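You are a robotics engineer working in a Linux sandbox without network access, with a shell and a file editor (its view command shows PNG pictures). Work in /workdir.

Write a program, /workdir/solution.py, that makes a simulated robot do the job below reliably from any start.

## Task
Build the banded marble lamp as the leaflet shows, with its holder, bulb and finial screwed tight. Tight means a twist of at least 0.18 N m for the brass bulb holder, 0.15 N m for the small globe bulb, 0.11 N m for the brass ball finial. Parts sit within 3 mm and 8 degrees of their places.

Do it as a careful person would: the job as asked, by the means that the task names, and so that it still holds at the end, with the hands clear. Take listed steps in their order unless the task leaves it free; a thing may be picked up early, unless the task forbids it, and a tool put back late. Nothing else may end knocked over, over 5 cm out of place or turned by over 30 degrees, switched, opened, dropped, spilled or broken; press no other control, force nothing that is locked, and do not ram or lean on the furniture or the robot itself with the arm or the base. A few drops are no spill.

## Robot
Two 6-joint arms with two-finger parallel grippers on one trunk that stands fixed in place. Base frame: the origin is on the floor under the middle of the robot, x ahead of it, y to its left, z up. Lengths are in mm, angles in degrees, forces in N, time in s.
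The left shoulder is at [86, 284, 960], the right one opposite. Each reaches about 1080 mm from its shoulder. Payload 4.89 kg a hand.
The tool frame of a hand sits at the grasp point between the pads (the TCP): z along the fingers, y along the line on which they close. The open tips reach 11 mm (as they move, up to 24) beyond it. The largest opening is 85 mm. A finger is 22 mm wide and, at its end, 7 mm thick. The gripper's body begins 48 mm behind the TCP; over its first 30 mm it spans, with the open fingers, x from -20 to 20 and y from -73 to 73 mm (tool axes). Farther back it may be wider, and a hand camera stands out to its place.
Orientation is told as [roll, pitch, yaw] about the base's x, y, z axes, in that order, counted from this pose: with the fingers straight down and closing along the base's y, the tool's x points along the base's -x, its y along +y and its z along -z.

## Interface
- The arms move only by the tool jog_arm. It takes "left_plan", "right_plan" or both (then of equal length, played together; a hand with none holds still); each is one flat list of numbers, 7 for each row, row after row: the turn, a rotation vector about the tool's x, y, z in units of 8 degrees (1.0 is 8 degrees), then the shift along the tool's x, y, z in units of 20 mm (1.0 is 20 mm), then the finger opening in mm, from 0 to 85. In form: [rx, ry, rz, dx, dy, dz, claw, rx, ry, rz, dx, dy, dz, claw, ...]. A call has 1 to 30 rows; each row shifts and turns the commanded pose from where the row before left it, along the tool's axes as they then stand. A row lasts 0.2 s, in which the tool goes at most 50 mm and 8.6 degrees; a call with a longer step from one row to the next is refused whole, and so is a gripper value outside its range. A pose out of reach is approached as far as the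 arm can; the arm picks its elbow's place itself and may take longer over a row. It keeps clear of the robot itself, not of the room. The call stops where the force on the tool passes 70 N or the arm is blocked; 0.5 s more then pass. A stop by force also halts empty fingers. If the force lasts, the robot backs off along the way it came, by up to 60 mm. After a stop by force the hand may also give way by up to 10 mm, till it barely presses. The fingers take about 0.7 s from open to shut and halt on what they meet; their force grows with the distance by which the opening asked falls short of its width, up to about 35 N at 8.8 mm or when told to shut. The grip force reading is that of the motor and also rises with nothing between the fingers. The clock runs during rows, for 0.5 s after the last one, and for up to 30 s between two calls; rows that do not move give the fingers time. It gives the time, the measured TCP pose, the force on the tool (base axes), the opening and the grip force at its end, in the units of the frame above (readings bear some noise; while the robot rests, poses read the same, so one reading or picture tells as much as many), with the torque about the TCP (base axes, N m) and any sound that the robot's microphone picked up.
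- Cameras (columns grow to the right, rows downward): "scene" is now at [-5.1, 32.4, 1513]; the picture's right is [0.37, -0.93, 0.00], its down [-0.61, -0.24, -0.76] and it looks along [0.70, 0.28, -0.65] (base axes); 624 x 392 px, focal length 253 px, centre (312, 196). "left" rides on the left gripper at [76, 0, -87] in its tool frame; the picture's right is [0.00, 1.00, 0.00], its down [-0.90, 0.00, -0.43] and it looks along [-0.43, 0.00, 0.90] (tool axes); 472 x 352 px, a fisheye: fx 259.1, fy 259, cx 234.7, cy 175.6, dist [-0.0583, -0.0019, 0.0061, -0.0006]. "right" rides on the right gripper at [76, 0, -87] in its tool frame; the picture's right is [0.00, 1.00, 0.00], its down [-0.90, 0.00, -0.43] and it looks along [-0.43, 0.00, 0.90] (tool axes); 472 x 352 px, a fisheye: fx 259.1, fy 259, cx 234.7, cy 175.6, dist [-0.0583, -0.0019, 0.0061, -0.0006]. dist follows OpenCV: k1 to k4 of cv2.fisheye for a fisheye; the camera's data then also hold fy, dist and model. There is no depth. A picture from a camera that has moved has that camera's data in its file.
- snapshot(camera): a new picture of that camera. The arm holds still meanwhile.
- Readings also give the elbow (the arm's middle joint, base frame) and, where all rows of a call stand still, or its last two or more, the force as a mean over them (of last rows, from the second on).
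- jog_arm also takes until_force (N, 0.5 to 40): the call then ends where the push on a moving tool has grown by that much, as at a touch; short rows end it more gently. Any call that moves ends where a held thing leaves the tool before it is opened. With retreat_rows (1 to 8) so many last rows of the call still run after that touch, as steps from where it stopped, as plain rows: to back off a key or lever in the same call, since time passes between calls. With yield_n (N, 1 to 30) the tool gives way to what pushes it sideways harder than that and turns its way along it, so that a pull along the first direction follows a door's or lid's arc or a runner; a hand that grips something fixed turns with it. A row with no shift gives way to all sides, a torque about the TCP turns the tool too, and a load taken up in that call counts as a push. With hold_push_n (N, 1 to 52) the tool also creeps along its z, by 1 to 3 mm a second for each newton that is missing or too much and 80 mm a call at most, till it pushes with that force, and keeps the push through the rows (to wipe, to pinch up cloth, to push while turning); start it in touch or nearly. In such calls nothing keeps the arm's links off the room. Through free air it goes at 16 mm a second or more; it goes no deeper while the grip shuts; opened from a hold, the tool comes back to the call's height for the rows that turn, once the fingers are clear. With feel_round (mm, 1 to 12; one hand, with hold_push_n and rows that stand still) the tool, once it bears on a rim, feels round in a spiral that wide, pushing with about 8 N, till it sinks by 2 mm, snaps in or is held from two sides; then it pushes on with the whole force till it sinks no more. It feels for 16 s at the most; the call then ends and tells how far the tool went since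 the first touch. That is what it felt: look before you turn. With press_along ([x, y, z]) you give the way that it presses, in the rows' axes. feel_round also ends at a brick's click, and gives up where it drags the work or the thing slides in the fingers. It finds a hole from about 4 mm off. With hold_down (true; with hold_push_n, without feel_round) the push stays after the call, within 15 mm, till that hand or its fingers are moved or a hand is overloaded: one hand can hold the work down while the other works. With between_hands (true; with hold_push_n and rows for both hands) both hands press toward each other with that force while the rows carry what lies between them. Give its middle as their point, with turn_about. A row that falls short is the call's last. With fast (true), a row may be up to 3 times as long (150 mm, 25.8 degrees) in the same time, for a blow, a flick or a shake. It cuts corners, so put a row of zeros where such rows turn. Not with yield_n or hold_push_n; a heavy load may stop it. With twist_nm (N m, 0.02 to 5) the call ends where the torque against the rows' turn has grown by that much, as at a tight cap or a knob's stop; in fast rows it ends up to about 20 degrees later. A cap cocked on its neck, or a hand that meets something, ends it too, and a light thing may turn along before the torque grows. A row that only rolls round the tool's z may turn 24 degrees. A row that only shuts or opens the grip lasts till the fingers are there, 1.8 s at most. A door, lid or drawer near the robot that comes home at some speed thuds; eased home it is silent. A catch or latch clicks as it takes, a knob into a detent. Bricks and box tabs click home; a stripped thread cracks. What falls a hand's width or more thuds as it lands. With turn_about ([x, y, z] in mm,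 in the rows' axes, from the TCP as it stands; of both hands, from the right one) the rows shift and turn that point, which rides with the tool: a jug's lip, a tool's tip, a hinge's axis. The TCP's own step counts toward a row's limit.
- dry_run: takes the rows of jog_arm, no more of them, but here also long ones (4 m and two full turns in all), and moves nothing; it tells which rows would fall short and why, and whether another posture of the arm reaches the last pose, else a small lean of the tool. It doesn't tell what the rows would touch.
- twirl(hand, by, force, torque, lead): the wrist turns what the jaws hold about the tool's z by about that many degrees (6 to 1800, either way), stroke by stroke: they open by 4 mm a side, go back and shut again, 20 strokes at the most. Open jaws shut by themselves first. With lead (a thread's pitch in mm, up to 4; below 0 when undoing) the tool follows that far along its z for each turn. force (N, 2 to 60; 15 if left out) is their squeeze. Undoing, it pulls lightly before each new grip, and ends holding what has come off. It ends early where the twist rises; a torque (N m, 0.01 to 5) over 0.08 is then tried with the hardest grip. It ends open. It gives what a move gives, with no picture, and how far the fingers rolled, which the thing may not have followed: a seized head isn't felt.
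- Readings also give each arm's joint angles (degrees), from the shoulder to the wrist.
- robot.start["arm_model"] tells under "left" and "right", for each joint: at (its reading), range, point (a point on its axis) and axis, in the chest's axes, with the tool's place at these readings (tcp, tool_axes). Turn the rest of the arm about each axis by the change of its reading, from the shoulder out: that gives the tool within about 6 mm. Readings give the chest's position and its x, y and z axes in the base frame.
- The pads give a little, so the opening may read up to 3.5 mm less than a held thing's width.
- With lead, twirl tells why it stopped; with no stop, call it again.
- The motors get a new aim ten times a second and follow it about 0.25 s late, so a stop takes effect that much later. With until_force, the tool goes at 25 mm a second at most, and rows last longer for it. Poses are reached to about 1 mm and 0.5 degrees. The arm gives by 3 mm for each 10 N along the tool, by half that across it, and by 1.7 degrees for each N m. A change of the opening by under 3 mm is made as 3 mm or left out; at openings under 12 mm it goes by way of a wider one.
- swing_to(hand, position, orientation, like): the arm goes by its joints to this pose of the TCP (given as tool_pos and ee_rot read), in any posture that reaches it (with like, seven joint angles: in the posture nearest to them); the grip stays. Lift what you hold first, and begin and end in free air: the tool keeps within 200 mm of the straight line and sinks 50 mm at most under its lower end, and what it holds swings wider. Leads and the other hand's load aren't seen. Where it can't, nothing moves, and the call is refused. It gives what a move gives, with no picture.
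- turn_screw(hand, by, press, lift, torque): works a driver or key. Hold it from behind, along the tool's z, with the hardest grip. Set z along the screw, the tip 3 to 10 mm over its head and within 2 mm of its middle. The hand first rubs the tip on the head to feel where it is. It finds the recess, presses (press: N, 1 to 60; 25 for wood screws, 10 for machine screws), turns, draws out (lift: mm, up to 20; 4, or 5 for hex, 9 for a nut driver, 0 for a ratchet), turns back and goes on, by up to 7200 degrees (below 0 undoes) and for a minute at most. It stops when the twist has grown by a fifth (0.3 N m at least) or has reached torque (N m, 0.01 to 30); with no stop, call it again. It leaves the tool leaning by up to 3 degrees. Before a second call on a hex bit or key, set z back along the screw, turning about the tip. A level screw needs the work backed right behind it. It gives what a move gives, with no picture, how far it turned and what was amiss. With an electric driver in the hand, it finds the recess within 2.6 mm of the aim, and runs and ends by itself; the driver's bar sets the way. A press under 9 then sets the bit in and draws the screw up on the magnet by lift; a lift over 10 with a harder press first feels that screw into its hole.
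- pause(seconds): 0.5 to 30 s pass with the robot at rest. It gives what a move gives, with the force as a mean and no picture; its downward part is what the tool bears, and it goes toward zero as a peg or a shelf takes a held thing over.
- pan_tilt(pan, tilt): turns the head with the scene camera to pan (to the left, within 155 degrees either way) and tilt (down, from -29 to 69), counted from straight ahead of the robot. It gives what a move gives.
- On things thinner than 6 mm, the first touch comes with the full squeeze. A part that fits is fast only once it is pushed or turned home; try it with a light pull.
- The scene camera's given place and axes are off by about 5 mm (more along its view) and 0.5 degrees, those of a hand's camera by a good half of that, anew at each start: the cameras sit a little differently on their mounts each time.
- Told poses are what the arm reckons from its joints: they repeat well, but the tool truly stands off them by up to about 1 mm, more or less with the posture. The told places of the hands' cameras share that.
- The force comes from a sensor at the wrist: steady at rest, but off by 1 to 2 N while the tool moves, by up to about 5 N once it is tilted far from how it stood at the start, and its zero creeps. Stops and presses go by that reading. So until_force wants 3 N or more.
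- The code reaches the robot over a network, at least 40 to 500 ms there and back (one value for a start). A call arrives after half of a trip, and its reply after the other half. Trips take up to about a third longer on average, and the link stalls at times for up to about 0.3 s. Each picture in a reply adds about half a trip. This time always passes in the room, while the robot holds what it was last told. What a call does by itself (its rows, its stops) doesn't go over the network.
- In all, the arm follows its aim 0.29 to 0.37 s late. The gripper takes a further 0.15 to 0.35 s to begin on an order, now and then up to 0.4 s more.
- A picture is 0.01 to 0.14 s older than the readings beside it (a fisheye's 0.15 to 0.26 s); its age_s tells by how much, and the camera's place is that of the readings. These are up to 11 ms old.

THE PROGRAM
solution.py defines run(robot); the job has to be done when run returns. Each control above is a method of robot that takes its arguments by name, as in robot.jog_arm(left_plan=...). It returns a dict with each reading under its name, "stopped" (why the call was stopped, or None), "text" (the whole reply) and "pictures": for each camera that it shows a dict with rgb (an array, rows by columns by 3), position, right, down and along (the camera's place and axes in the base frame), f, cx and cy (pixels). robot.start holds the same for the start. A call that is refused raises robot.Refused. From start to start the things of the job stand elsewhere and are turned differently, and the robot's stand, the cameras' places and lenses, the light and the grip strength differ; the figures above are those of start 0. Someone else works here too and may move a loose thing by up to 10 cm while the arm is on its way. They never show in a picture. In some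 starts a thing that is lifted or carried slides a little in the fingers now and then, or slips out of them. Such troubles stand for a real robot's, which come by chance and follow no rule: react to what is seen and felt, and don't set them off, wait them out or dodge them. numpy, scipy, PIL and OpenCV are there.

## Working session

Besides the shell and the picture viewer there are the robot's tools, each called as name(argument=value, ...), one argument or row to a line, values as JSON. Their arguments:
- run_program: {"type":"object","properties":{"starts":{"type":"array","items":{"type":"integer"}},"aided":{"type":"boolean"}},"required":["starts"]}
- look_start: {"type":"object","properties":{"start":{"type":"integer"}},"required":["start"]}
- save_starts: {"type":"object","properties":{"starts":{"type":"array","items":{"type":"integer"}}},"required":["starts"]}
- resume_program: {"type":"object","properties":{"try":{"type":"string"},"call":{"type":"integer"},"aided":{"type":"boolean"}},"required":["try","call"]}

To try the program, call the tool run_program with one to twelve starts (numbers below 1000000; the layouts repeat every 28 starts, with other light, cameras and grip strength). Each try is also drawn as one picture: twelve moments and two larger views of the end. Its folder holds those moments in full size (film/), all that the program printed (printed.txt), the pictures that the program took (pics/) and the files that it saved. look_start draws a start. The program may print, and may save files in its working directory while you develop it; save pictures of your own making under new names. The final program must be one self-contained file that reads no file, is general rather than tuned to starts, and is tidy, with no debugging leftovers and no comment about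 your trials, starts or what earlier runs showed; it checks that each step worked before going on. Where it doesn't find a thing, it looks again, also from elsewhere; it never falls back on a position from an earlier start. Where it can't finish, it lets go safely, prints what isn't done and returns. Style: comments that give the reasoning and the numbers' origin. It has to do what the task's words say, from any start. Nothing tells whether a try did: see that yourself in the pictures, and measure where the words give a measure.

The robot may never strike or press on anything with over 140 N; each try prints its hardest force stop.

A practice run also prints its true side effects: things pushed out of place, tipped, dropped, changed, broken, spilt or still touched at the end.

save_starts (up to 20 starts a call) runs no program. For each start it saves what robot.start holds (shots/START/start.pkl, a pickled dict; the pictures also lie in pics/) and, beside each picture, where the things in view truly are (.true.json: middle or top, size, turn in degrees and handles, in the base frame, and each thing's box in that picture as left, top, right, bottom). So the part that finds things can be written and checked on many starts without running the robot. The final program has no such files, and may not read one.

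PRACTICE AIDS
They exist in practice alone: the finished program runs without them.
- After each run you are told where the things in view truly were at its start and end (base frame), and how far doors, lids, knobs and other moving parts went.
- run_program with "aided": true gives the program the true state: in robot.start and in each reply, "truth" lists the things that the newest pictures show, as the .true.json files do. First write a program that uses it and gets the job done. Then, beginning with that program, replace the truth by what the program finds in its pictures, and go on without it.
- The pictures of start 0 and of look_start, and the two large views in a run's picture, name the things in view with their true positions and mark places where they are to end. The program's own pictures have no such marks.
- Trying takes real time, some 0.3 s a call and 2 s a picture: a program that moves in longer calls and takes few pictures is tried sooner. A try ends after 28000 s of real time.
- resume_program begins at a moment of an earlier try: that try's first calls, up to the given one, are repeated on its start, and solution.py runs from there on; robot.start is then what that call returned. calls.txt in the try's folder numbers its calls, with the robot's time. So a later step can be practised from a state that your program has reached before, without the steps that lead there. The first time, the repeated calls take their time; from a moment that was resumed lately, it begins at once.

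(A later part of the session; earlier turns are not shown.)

View /tmp/m.png

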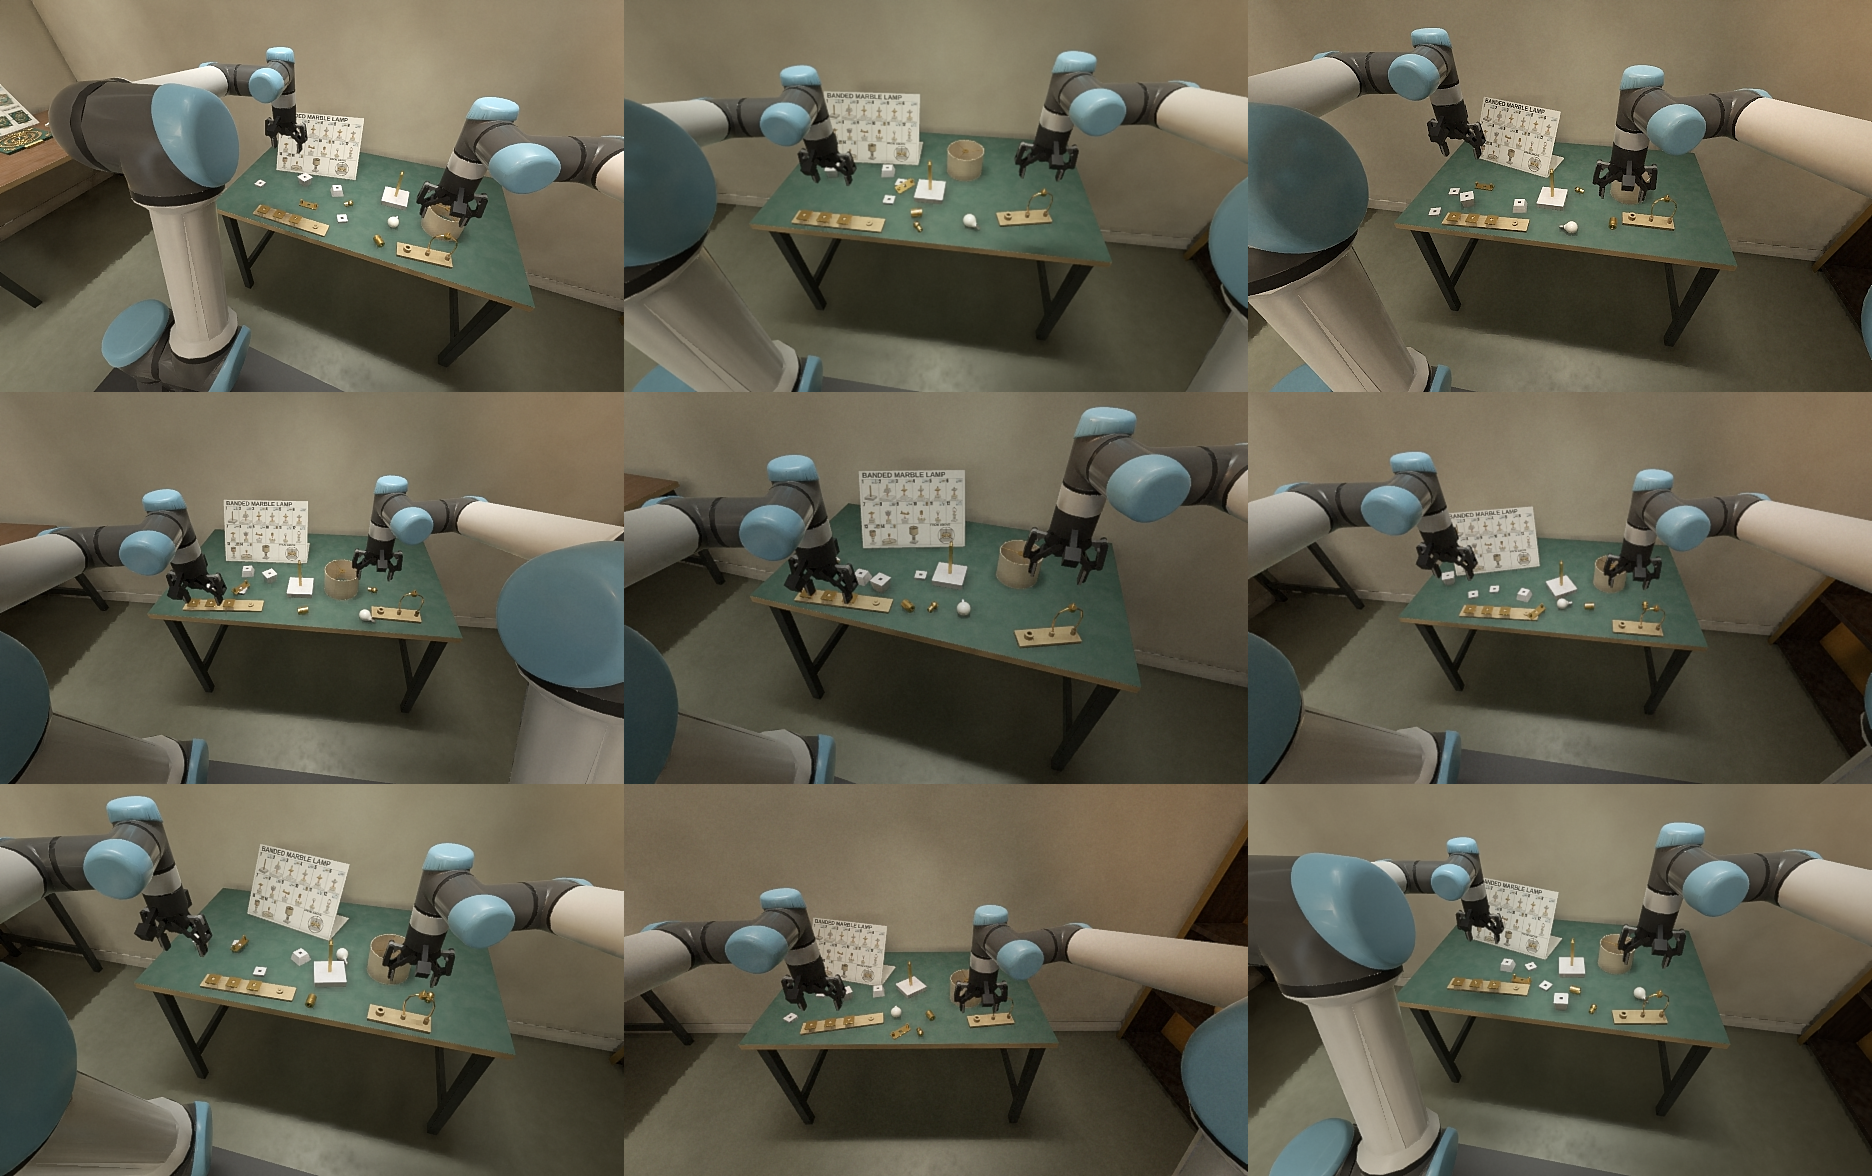

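```bash
mkdir -p /workdir/dev; cd /workdir/dev; cat > xlib.py <<'E'
import numpy as np, cv2, time, json, pickle
from scipy.spatial.transform import Rotation as Rot
R0=np.diag([-1.,1.,-1.])
def rpy(r,p,y): return Rot.from_euler('xyz',[r,p,y],degrees=True).as_matrix()@R0
def to_rpy(R): return Rot.from_matrix(R@R0).as_euler('xyz',degrees=True)
def rv(v): return Rot.from_rotvec(np.radians(v)).as_matrix()
def look(along, down):
    """tool axes so that camera looks along `along` with picture-down about `down`"""
    a=np.array(along,float);a/=np.linalg.norm(a)
    d=np.array(down,float);d-=a*(a@d);d/=np.linalg.norm(d)
    r=np.cross(d,a)
    C=np.array([[0,1,0],[-0.9033,0,-0.429],[-0.429,0,0.9033]]).T
    return np.column_stack([r,d,a])@C.T
CAM=np.array([76.,0,-87.])
class X:
    def __init__(s,robot):
        s.r=robot; s.last=robot.start; s.grip={h:min(85,robot.start[h+'_grip_width']) for h in('left','right')}
    def pose(s,h): return np.array(s.last[h+'_tool_pos']), rpy(*s.last[h+'_ee_rot'])
    def rows(s,p0,Ra,p1,Rb,g,step=45,rstep=8):
        w=Rot.from_matrix(Ra.T@Rb).as_rotvec(degrees=True)
        n=int(max(1,np.ceil(np.linalg.norm(p1-p0)/step),np.ceil(np.linalg.norm(w)/rstep)))
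        out=[];R=Ra
        for i in range(n):
            out.append(list(w/n/8)+list(R.T@(p1-p0)/n/20)+[g]); R=R@rv(w/n)
        return out
    def jog(s,h,rows,**k):
        for i in range(0,len(rows),30):
            s.last=s.r.jog_arm(**{h+'_plan':[float(v) for r in rows[i:i+30] for v in r]},**k)
            if s.last['stopped']: print('STOPPED',s.last['stopped']);break
        return s.last
    def move(s,h,p,R=None,g=None,step=45,rstep=8,still=0,**k):
        p0,Ra=s.pose(h)
        if g is not None:s.grip[h]=g
        R=Ra if R is None else R
        rows=s.rows(p0,Ra,np.array(p,float),R,s.grip[h],step,rstep)+[[0]*6+[s.grip[h]]]*still
        s.jog(h,rows,**k)
        p1,R1=s.pose(h)
        print(f't={s.last["time_s"]:.1f}',h,'to',np.round(p,1),'err',np.round(p1-p,1),'rot',np.round(Rot.from_matrix(R1@R.T).as_rotvec(degrees=True),1),'F',s.last[h+'_contact_force'],'T',s.last[h+'_torque'],'w',s.last[h+'_grip_width'],s.last[h+'_gripper_force'],'pics',list(s.last.get('pictures',{})))
        return s.last
    def cam_to(s,h,c,along,down,**k):
        R=look(along,down); return s.move(h,np.array(c)-R@CAM,R,**k)
    def snap(s,c):
        r=s.r.snapshot(camera=c); return r['pictures'][c]
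E
cat > e1.py <<'E'
def run(robot):
    x=X(robot)
    print([a for a in dir(robot) if not a.startswith('_')])
    r=x.move('left',[684,401,1100]); print(r['text']); print(r.keys())
    r=robot.snapshot(camera='left'); print(r['text'],r.keys())
    x.cam_to('left',[760,400,1000],[1,0,-.45],[0,0,1])
    x.snap('left')
    x.cam_to('left',[860,400,980],[1,0,-.45],[0,0,1])
    x.snap('left')
    print(x.last['text'])
E
cat xlib.py e1.py > ../solution.py
```

```text
(no output)
```

run_program(
  starts=[0],
  aided=true,
)

```text
start 0: the program ran to its end; ended at 7 s after 6 calls; force stops 0; side effects: none; picture: runs/004_start0/film.png
truly, at the start (base frame, mm): marble lamp foot middle [953.0, 3.0, 821.0], turned -90.0 degrees; short marble block middle [904.0, 267.0, 756.0], turned -154.0 degrees; brass band middle [657.0, 520.0, 761.0], turned -91.0 degrees; thin marble block middle [823.0, 638.0, 746.0], turned -10.0 degrees; brass band middle [656.0, 445.0, 761.0], turned -91.0 degrees; thin marble block middle [742.0, 193.0, 746.0], turned 26.0 degrees; brass band middle [655.0, 370.0, 761.0], turned -91.0 degrees; tall marble block middle [912.0, 435.0, 762.0], turned 153.0 degrees; harp saddle middle [770.0, 358.0, 752.0], turned 90.0 degrees; brass lamp harp middle [680.0, -182.0, 817.0], turned -85.0 degrees; small lampshade middle [853.0, -196.0, 794.0], turned 110.0 degrees; brass bulb holder middle [671.0, 26.0, 755.0], turned 39.0 degrees; small globe bulb middle [799.0, -14.0, 759.0], turned -83.0 degrees; brass ball finial middle [839.0, 190.0, 752.0], turned 123.0 degrees; oak parts stand middle [675.0, -137.0, 755.0], turned -85.0 degrees; oak peg board middle [655.0, 395.0, 751.0], turned -91.0 degrees
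truly, at the end (base frame, mm): marble lamp foot middle [953.0, 3.0, 821.0], turned -90.0 degrees; short marble block middle [904.0, 267.0, 756.0], turned -154.0 degrees; brass band middle [657.0, 520.0, 761.0], turned -91.0 degrees; thin marble block middle [823.0, 638.0, 746.0], turned -10.0 degrees; brass band middle [656.0, 445.0, 761.0], turned -91.0 degrees; thin marble block middle [742.0, 193.0, 746.0], turned 26.0 degrees; brass band middle [655.0, 370.0, 761.0], turned -91.0 degrees; tall marble block middle [912.0, 435.0, 762.0], turned 153.0 degrees; harp saddle middle [770.0, 358.0, 752.0], turned 90.0 degrees; brass lamp harp middle [680.0, -182.0, 817.0], turned -85.0 degrees; small lampshade middle [853.0, -196.0, 794.0], turned 110.0 degrees; brass bulb holder middle [671.0, 26.0, 755.0], turned 39.0 degrees; small globe bulb middle [799.0, -14.0, 759.0], turned -83.0 degrees; brass ball finial middle [839.0, 190.0, 752.0], turned 123.0 degrees; lamp leaflet middle [1093.0, 432.0, 873.0], turned -81.0 degrees; oak parts stand middle [675.0, -137.0, 755.0], turned -85.0 degrees
ft to [ 684  401 1100] err [-0.4  0.5  0.1] rot [0. 0. 0.] F [-0.8, 0.1, -0.8] T [-0.04, -0.13, -0.01] w 85.2 0.0 pics []
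time_s: 1.1
left_tool_pos: [683.6, 401.5, 1100.1]
left_ee_rot: [0.0, 0.0, 0.0]
left_contact_force: [-0.8, 0.1, -0.8]
left_torque: [-0.04, -0.13, -0.01]
left_grip_width: 85.2
left_gripper_force: 0.0
left_joint angles: [-10.7, 16.1, 0.0, 77.7, 93.8, 90.0, -10.7]
left_elbow: [176.9, 434.8, 1368.0]
right_tool_pos: [550.0, -108.8, 1048.7]
right_ee_rot: [0.0, 0.0, -0.1]
right_contact_force: [0.0, -0.2, -0.1]
right_torque: [0.05, 0.01, 0.0]
right_grip_width: 85.2
right_gripper_force: 0.1
right_joint angles: [19.1, 11.1, 0.0, 91.6, 102.8, 90.0, 19.1]
right_elbow: [135.4, -387.0, 1376.9]
left joints allow a turn about the tool's z of: [160.0, -180.0]
chest position: [-0.1, 0.1, 959.8]
chest axes: [[1.0, 0.0, 0.0], [0.0, 1.0, 0.0], [0.0, 0.0, 1.0]]
head pan, tilt: [21.9, 40.7]
dict_keys(['stopped', 'text', 'time_s', 'left_tool_pos', 'left_ee_rot', 'left_contact_force', 'left_torque', 'left_grip_width', 'left_gripper_force', 'left_joint angles', 'left_elbow', 'right_tool_pos', 'right_ee_rot', 'right_contact_force', 'right_torque', 'right_grip_width', 'right_gripper_force', 'right_joint angles', 'right_elbow', "left joints allow a turn about the tool's z of", 'chest position', 'chest axes', 'head pan, tilt', 'truth', 'pictures'])
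taken dict_keys(['stopped', 'text', 'taken', 'truth', 'pictures'])
t=3.9 left to [874.3 400.  982.9] err [ 0.5  0.1 -0.4] rot [-0.1  0.3  0. ] F [0.0, 0.6, -1.1] T [-0.09, -0.09, -0.04] w 85.2 0.1 pics []
t=6.0 left to [974.3 400.  962.9] err [ 0.2 -0.1  1.1] rot [-0.   0.1  0.1] F [-0.3, -0.4, -0.5] T [0.03, -0.08, 0.04] w 85.2 0.2 pics []
time_s: 6.0
left_tool_pos: [974.5, 399.9, 964.0]
left_ee_rot: [0.0, -40.3, 0.1]
left_contact_force: [-0.3, -0.4, -0.5]
left_torque: [0.03, -0.08, 0.04]
left_grip_width: 85.2
left_gripper_force: 0.2
left_joint angles: [-8.6, 47.5, 0.0, 67.1, 154.6, 84.5, -6.6]
left_elbow: [371.0, 460.0, 1247.0]
right_tool_pos: [549.9, -108.9, 1048.7]
right_ee_rot: [0.0, -0.1, -0.1]
right_contact_force: [-0.5, -1.0, -0.3]
right_torque: [0.13, -0.09, -0.02]
right_grip_width: 85.2
right_gripper_force: 0.0
right_joint angles: [19.1, 11.1, 0.0, 91.6, 102.8, 90.0, 19.1]
right_elbow: [135.4, -387.0, 1376.9]
left joints allow a turn about the tool's z of: [160.0, -180.0]
chest position: [-0.1, -0.0, 959.8]
chest axes: [[1.0, -0.0001, 0.0], [0.0001, 1.0, 0.0001], [0.0, -0.0001, 1.0]]
head pan, tilt: [21.9, 40.7]
```

```bash
cd /workdir; ls -R runs/004_start0; cat runs/004_start0/calls.txt; head -3 runs/004_start0/printed.txt; python3 - <<'E'
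import cv2,glob,numpy as np
f=sorted(glob.glob('/workdir/runs/004_start0/pics/*left.png'))
print(f)
cv2.imwrite('/tmp/m.png',cv2.resize(cv2.imread(f[-1]),None,fx=3.5,fy=3.5,interpolation=cv2.INTER_CUBIC))
E
```

```text
runs/004_start0:
calls.txt
film
film.png
pics
printed.txt
solution.py

runs/004_start0/film:
00_0s.png
01_0s.png
02_0s.png
03_6s.png
04_6s.png
05_6s.png
06_6s.png
07_6s.png
08_6s.png
09_7s.png
10_7s.png
11_7s.png

runs/004_start0/pics:
000_left.json
000_left.png
000_right.json
000_right.png
000_scene.json
000_scene.png
002_left.json
002_left.png
004_left.json
004_left.png
007_left.json
007_left.png
1 1.1 s jog_arm
2 1.5 s snapshot
3 3.9 s jog_arm
4 4.3 s snapshot
5 6.0 s jog_arm
6 6.4 s snapshot
['Refused', 'start']
t=1.1 left to [ 684  401 1100] err [-0.4  0.5  0.1] rot [0. 0. 0.] F [-0.8, 0.1, -0.8] T [-0.04, -0.13, -0.01] w 85.2 0.0 pics []
time_s: 1.1
['/workdir/runs/004_start0/pics/000_left.png', '/workdir/runs/004_start0/pics/002_left.png', '/workdir/runs/004_start0/pics/004_left.png', '/workdir/runs/004_start0/pics/007_left.png']
```

View /tmp/m.png

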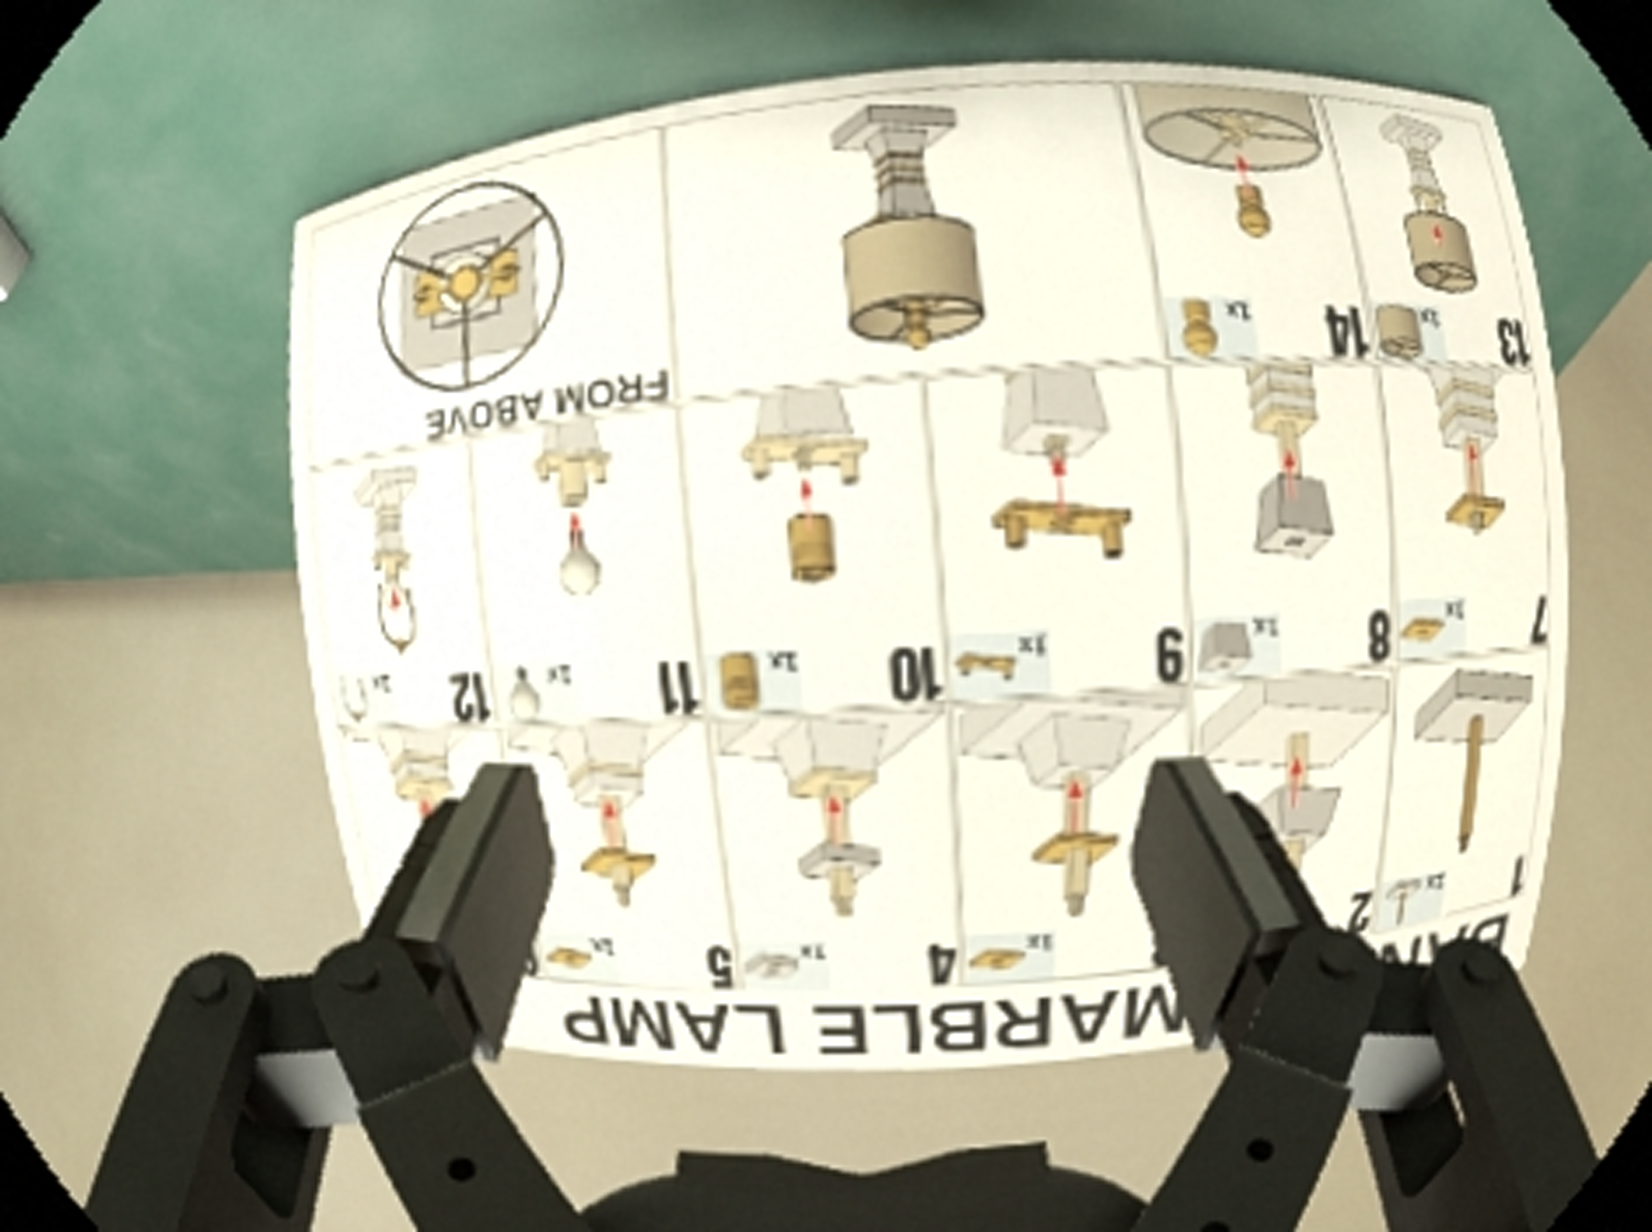

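View /workdir/runs/004_start0/film.png

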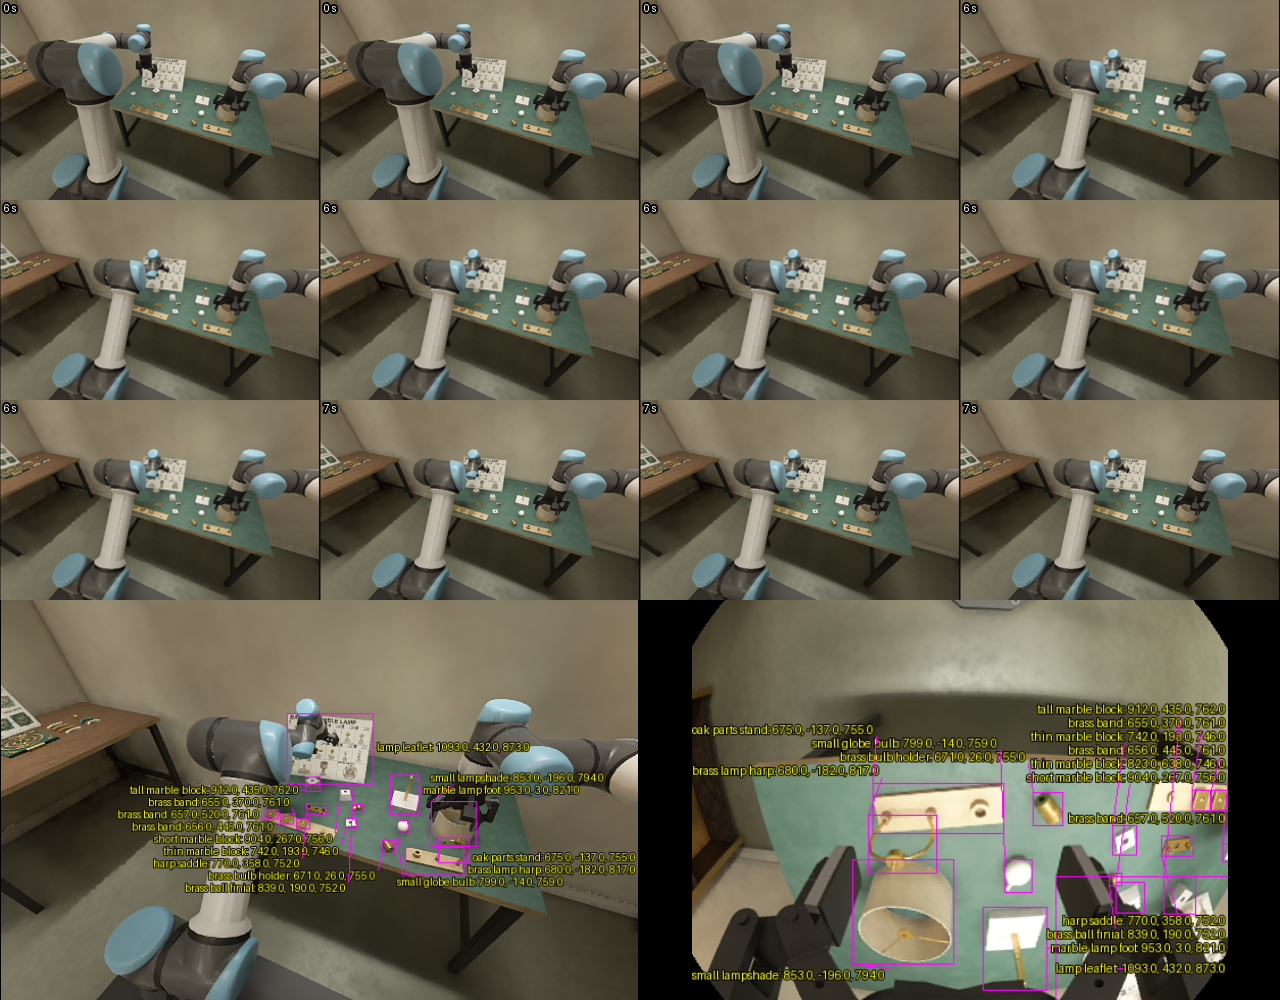

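```bash
cd /workdir/dev; cat > e2.py <<'E'
def run(robot):
    x=X(robot)
    log=[]
    def view(h,name,t,d,az,el,roll_up=False):
        a=np.array([np.cos(np.radians(el))*np.cos(np.radians(az)),np.cos(np.radians(el))*np.sin(np.radians(az)),-np.sin(np.radians(el))])
        dn=np.array([np.sin(np.radians(el))*np.cos(np.radians(az)),np.sin(np.radians(el))*np.sin(np.radians(az)),np.cos(np.radians(el))])
        x.cam_to(h,np.array(t)-a*d,a,dn,still=1)
        p=x.snap(h); log.append((name,h,t,p,x.pose(h)))
    n=np.array([np.cos(np.radians(9)),np.sin(np.radians(9)),0]); u=np.array([-n[1],n[0],0])
    c=np.array([1093,432,873.])
    for dz in(60,-40):
        for du in ((100,0,-100) if dz>0 else (-100,0,100)):
            view('left','leaf',c+u*du+[0,0,dz]+n*dz*0.25-n*30,170,9,20)
    x.move('left',[850,400,1000],rpy(0,0,0))
    view('left','tall',[912,435,762],150,0,50)
    view('left','tall',[912,435,762],160,-27,25)
    x.move('left',[850,300,950],rpy(0,0,0))
    view('left','short',[904,267,756],150,0,50)
    view('left','saddle',[770,358,752],140,0,64)
    view('left','saddle',[770,358,752],150,0,35)
    view('left','thin',[742,193,746],140,0,64)
    view('left','finial',[839,190,752],140,0,64)
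    view('left','finial',[839,190,752],140,33,50)
    x.move('left',[700,300,900],rpy(0,0,0))
    view('left','band',[655,370,761],140,0,64)
    view('left','band',[655,370,761],150,0,30)
    view('left','peg',[654,295,761],150,0,40)
    x.move('left',[600,450,1000],rpy(0,0,0))
    view('right','holder',[671,26,755],140,0,64)
    view('right','holder',[671,26,755],140,-51,45)
    x.move('right',[700,0,950],rpy(0,0,0))
    view('right','bulb',[799,-14,759],150,0,64)
    x.move('right',[800,0,1000],rpy(0,0,0))
    view('right','foot',[953,3,860],220,0,40)
    view('right','foot',[953,3,900],140,0,64)
    view('right','shade',[853,-196,840],170,0,64)
    view('right','shade',[853,-196,840],170,0,85)
    x.move('right',[550,-180,1000],rpy(0,0,0))
    view('right','harp',[680,-182,817],220,5,15)
    view('right','harp',[680,-182,870],150,5,40)
    view('right','stand',[675,-110,760],170,5,40)
    pickle.dump(log,open('log.pkl','wb'))
E
cat xlib.py e2.py > ../solution.py
cat > vlib.py <<'E'
import numpy as np, cv2, pickle, json
def project(p,P):
    P=np.asarray(P,float);d=P-p['position']
    x=d@p['right'];y=d@p['down'];z=d@p['along']
    if p.get('model')=='fisheye':
        r=np.hypot(x,y)+1e-9;th=np.arctan2(r,z);k=p['dist'];t2=th*th
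        td=th*(1+t2*(k[0]+t2*(k[1]+t2*(k[2]+t2*k[3]))))
        return np.stack([p['cx']+p['f']*td*x/r,p['cy']+p['fy']*td*y/r],-1)
    return np.stack([p['cx']+p['f']*x/z,p['cy']+p['f']*y/z],-1)
def plane(p,c,u,v,w,h,res):
    a=(np.arange(int(w/res))+.5)*res-w/2;b=(np.arange(int(h/res))+.5)*res-h/2
    P=np.array(c,float)+a[None,:,None]*np.array(u,float)+b[:,None,None]*np.array(v,float)
    m=project(p,P).astype(np.float32)
    return cv2.remap(p['rgb'],m[...,0],m[...,1],cv2.INTER_CUBIC)
def face(p,t,w,h,res):
    a=np.array(t,float)-p['position'];a/=np.linalg.norm(a)
    r=np.cross(a,[0,0,1.]);r/=np.linalg.norm(r);d=np.cross(a,r)
    return plane(p,t,r,d,w,h,res)
def grid(ims,n,path='/tmp/m.png'):
    H=max(i.shape[0] for i in ims);W=max(i.shape[1] for i in ims)
    out=np.zeros((H*((len(ims)+n-1)//n),W*n,3),np.uint8)
    for k,i in enumerate(ims): out[k//n*H:k//n*H+i.shape[0],k%n*W:k%n*W+i.shape[1]]=i if i.ndim==3 else i[...,None]
    cv2.imwrite(path,out[...,::-1])
def label(im,t):
    im=np.ascontiguousarray(im);cv2.putText(im,str(t),(3,14),0,.45,(255,0,255),1);return im
def loadpic(path):
    p=json.load(open(path[:-4]+'.json'))
    p={k:(np.array(v) if isinstance(v,list) else v) for k,v in p.items()};p['rgb']=cv2.imread(path)[...,::-1].copy();return p
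E
```

```text
(no output)
```

run_program(
  starts=[0],
  aided=true,
)

```text
start 0: the program ran to its end; ended at 89 s after 61 calls; force stops 1, the hardest at 77 N; side effects: none; picture: runs/005_start0/film.png
truly, at the start (base frame, mm): marble lamp foot middle [953.0, 3.0, 821.0], turned -90.0 degrees; short marble block middle [904.0, 267.0, 756.0], turned -154.0 degrees; brass band middle [657.0, 520.0, 761.0], turned -91.0 degrees; thin marble block middle [823.0, 638.0, 746.0], turned -10.0 degrees; brass band middle [656.0, 445.0, 761.0], turned -91.0 degrees; thin marble block middle [742.0, 193.0, 746.0], turned 26.0 degrees; brass band middle [655.0, 370.0, 761.0], turned -91.0 degrees; tall marble block middle [912.0, 435.0, 762.0], turned 153.0 degrees; harp saddle middle [770.0, 358.0, 752.0], turned 90.0 degrees; brass lamp harp middle [680.0, -182.0, 817.0], turned -85.0 degrees; small lampshade middle [853.0, -196.0, 794.0], turned 110.0 degrees; brass bulb holder middle [671.0, 26.0, 755.0], turned 39.0 degrees; small globe bulb middle [799.0, -14.0, 759.0], turned -83.0 degrees; brass ball finial middle [839.0, 190.0, 752.0], turned 123.0 degrees; oak parts stand middle [675.0, -137.0, 755.0], turned -85.0 degrees; oak peg board middle [655.0, 395.0, 751.0], turned -91.0 degrees
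truly, at the end (base frame, mm): marble lamp foot middle [953.0, 3.0, 821.0], turned -90.0 degrees; short marble block middle [904.0, 267.0, 756.0], turned -154.0 degrees; brass band middle [657.0, 520.0, 761.0], turned -91.0 degrees; thin marble block middle [823.0, 638.0, 746.0], turned -10.0 degrees; brass band middle [656.0, 445.0, 761.0], turned -91.0 degrees; thin marble block middle [742.0, 193.0, 746.0], turned 26.0 degrees; brass band middle [655.0, 370.0, 761.0], turned -91.0 degrees; tall marble block middle [912.0, 435.0, 762.0], turned 153.0 degrees; harp saddle middle [770.0, 358.0, 752.0], turned 90.0 degrees; brass lamp harp middle [682.0, -170.0, 819.0], turned -85.0 degrees; small lampshade middle [853.0, -196.0, 794.0], turned 110.0 degrees; brass bulb holder middle [671.0, 26.0, 755.0], turned 39.0 degrees; small globe bulb middle [799.0, -14.0, 759.0], turned -83.0 degrees; brass ball finial middle [839.0, 190.0, 752.0], turned 123.0 degrees; oak parts stand middle [678.0, -129.0, 755.0], turned -85.0 degrees; oak peg board middle [655.0, 395.0, 751.0], turned -91.0 degrees
[670.5 370.  800.6] err [-0.8  0.2 -0.4] rot [0.  0.4 0. ] F [-0.2, 0.4, 0.3] T [-0.05, -0.04, 0.01] w 85.2 0.1 pics []
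t=48.2 left to [637.1 370.  807.5] err [-0.2  0.3  0.5] rot [ 0.  -0.3  0.1] F [-0.2, 0.0, -1.0] T [-0.04, -0.12, 0.03] w 85.2 0.1 pics []
t=50.4 left to [644.4 295.  809.9] err [-0.1 -0.4 -0.2] rot [0.2 0.1 0.1] F [-0.4, 0.3, -1.3] T [-0.03, -0.12, -0.02] w 85.2 0.1 pics []
t=53.1 left to [ 600  450 1000] err [ 1.1  0.1 -0.8] rot [ 0.   0.1 -0.1] F [0.1, 0.5, -0.3] T [-0.06, 0.0, 0.01] w 85.2 0.0 pics []
t=55.9 right to [686.5  26.  794.6] err [-0.7 -0.2  0.1] rot [ 0.1  0.1 -0.1] F [-0.3, -0.6, -0.3] T [0.08, -0.05, -0.01] w 85.2 0.1 pics []
t=59.0 right to [672.1  24.6 797.5] err [1.2 0.3 0.8] rot [ 0.1 -0.1  0.1] F [0.1, -0.4, -0.6] T [0.06, 0.01, 0.0] w 85.2 0.1 pics []
t=62.0 right to [700   0 950] err [-0.2  0.7  0.3] rot [0.  0.  0.3] F [-0.3, -0.7, -0.5] T [0.09, -0.06, -0.02] w 85.2 0.0 pics []
t=64.1 right to [810.1 -14.  807.6] err [-0.4 -1.4 -0.6] rot [-0.4  0.2 -0.4] F [-0.7, -0.6, -0.3] T [0.09, -0.12, 0.0] w 85.2 0.0 pics []
t=66.6 right to [ 800    0 1000] err [-0.8 -0.2 -1.1] rot [ 0.1 -0.3  0.1] F [-0.3, -0.7, -0.5] T [0.1, -0.05, 0.0] w 85.2 0.1 pics []
t=68.5 right to [889.8   3.  953.9] err [0.4 0.1 0.6] rot [0.1 0.5 0.1] F [-0.4, -0.8, -0.6] T [0.09, -0.07, 0.04] w 85.2 0.0 pics []
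t=70.7 right to [968.5   3.  939.6] err [-48.7  -0.8   8.9] rot [  0.2 -15.    0. ] F [0.3, -0.5, -0.1] T [0.08, 0.06, 0.01] w 85.2 0.1 pics []
t=73.6 right to [ 855.4 -196.   906.6] err [-1.  -0.2  0.2] rot [-0.   0.1  0.1] F [-0.1, -0.5, -0.3] T [0.07, 0.0, 0.01] w 85.2 0.0 pics []
t=75.7 right to [ 879.1 -196.   901.3] err [-7.6 -0.1  1.1] rot [-0.1 -6.6  0.1] F [-0.4, -0.8, -0.2] T [0.11, -0.08, -0.02] w 85.2 0.1 pics []
t=79.9 right to [ 550 -180 1000] err [1.2 1.6 2.1] rot [ 0.1  0.6 -0.3] F [-0.3, -0.6, -0.4] T [0.09, -0.05, 0.0] w 85.2 0.0 pics []
t=83.3 right to [ 583.4 -190.5  875.4] err [-0.6 -0.9 -0.3] rot [ 0.  -0.2  0. ] F [0.8, -1.2, -0.7] T [0.13, 0.05, 0.14] w 85.2 0.2 pics []
t=85.8 right to [ 670.4 -182.8  918.9] err [-0.2 -0.4  0.2] rot [ 0.1  0.2 -0.1] F [0.4, -0.8, -0.4] T [0.1, 0.07, 0.05] w 85.2 0.1 pics []
STOPPED stopped in row 4 (right hand): the force on the tool passed its limit at 77 N (the readings are from after the stop); the commanded pose is now the measured one
t=88.0 right to [ 650.2 -112.2  821.8] err [ 12.5 -26.2  49.8] rot [-2.9 -3.2 -1.3] F [0.9, -0.5, -0.8] T [0.08, 0.08, 0.03] w 85.2 0.2 pics []
```

```bash
cd /workdir/dev; ls ../runs/005_start0; grep -c . ../runs/005_start0/printed.txt; python3 - <<'E'
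from vlib import *
L=pickle.load(open('../runs/005_start0/log.pkl','rb'))
ims=[]
for n,h,t,p,_ in L[:6]:
    ims.append(face(p,p['position']+p['along']*170,190,140,0.25))
grid(ims,3)
E
```

```text
calls.txt
film
film.png
log.pkl
pics
printed.txt
solution.py
35
```

View /tmp/m.png

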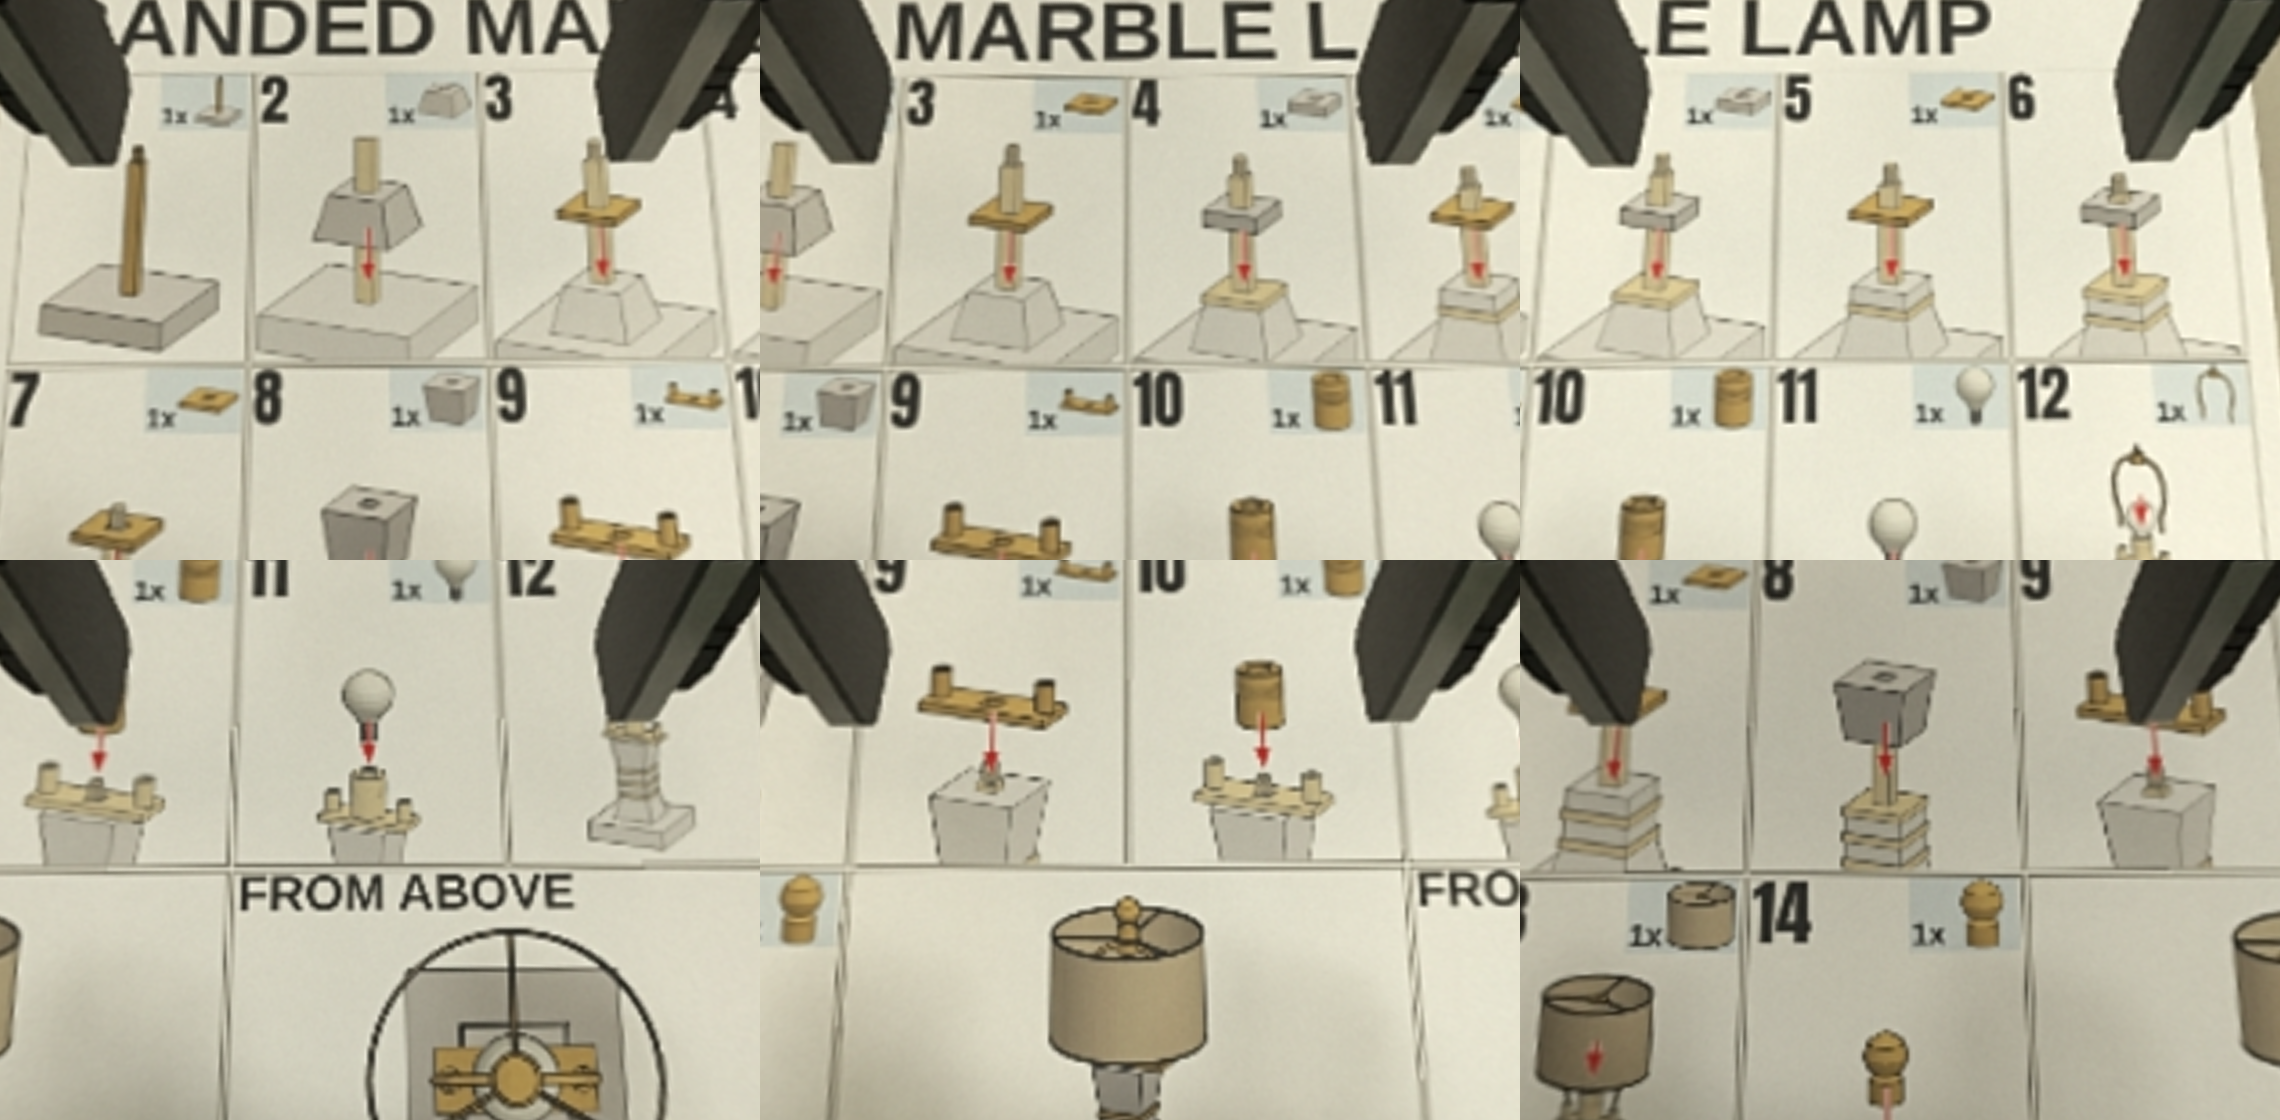

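```bash
cd /workdir/dev; python3 - <<'E'
from vlib import *
L=pickle.load(open('../runs/005_start0/log.pkl','rb'))
ims=[]
for n,h,t,p,_ in L[6:]:
    w={'foot':200,'shade':190,'harp':170,'stand':200}.get(n,100)
    ims.append(label(face(p,t,w,w,w/400),n))
grid(ims[:12],4);grid(ims[12:],4,'/tmp/m2.png')
E
```

```text
(no output)
```

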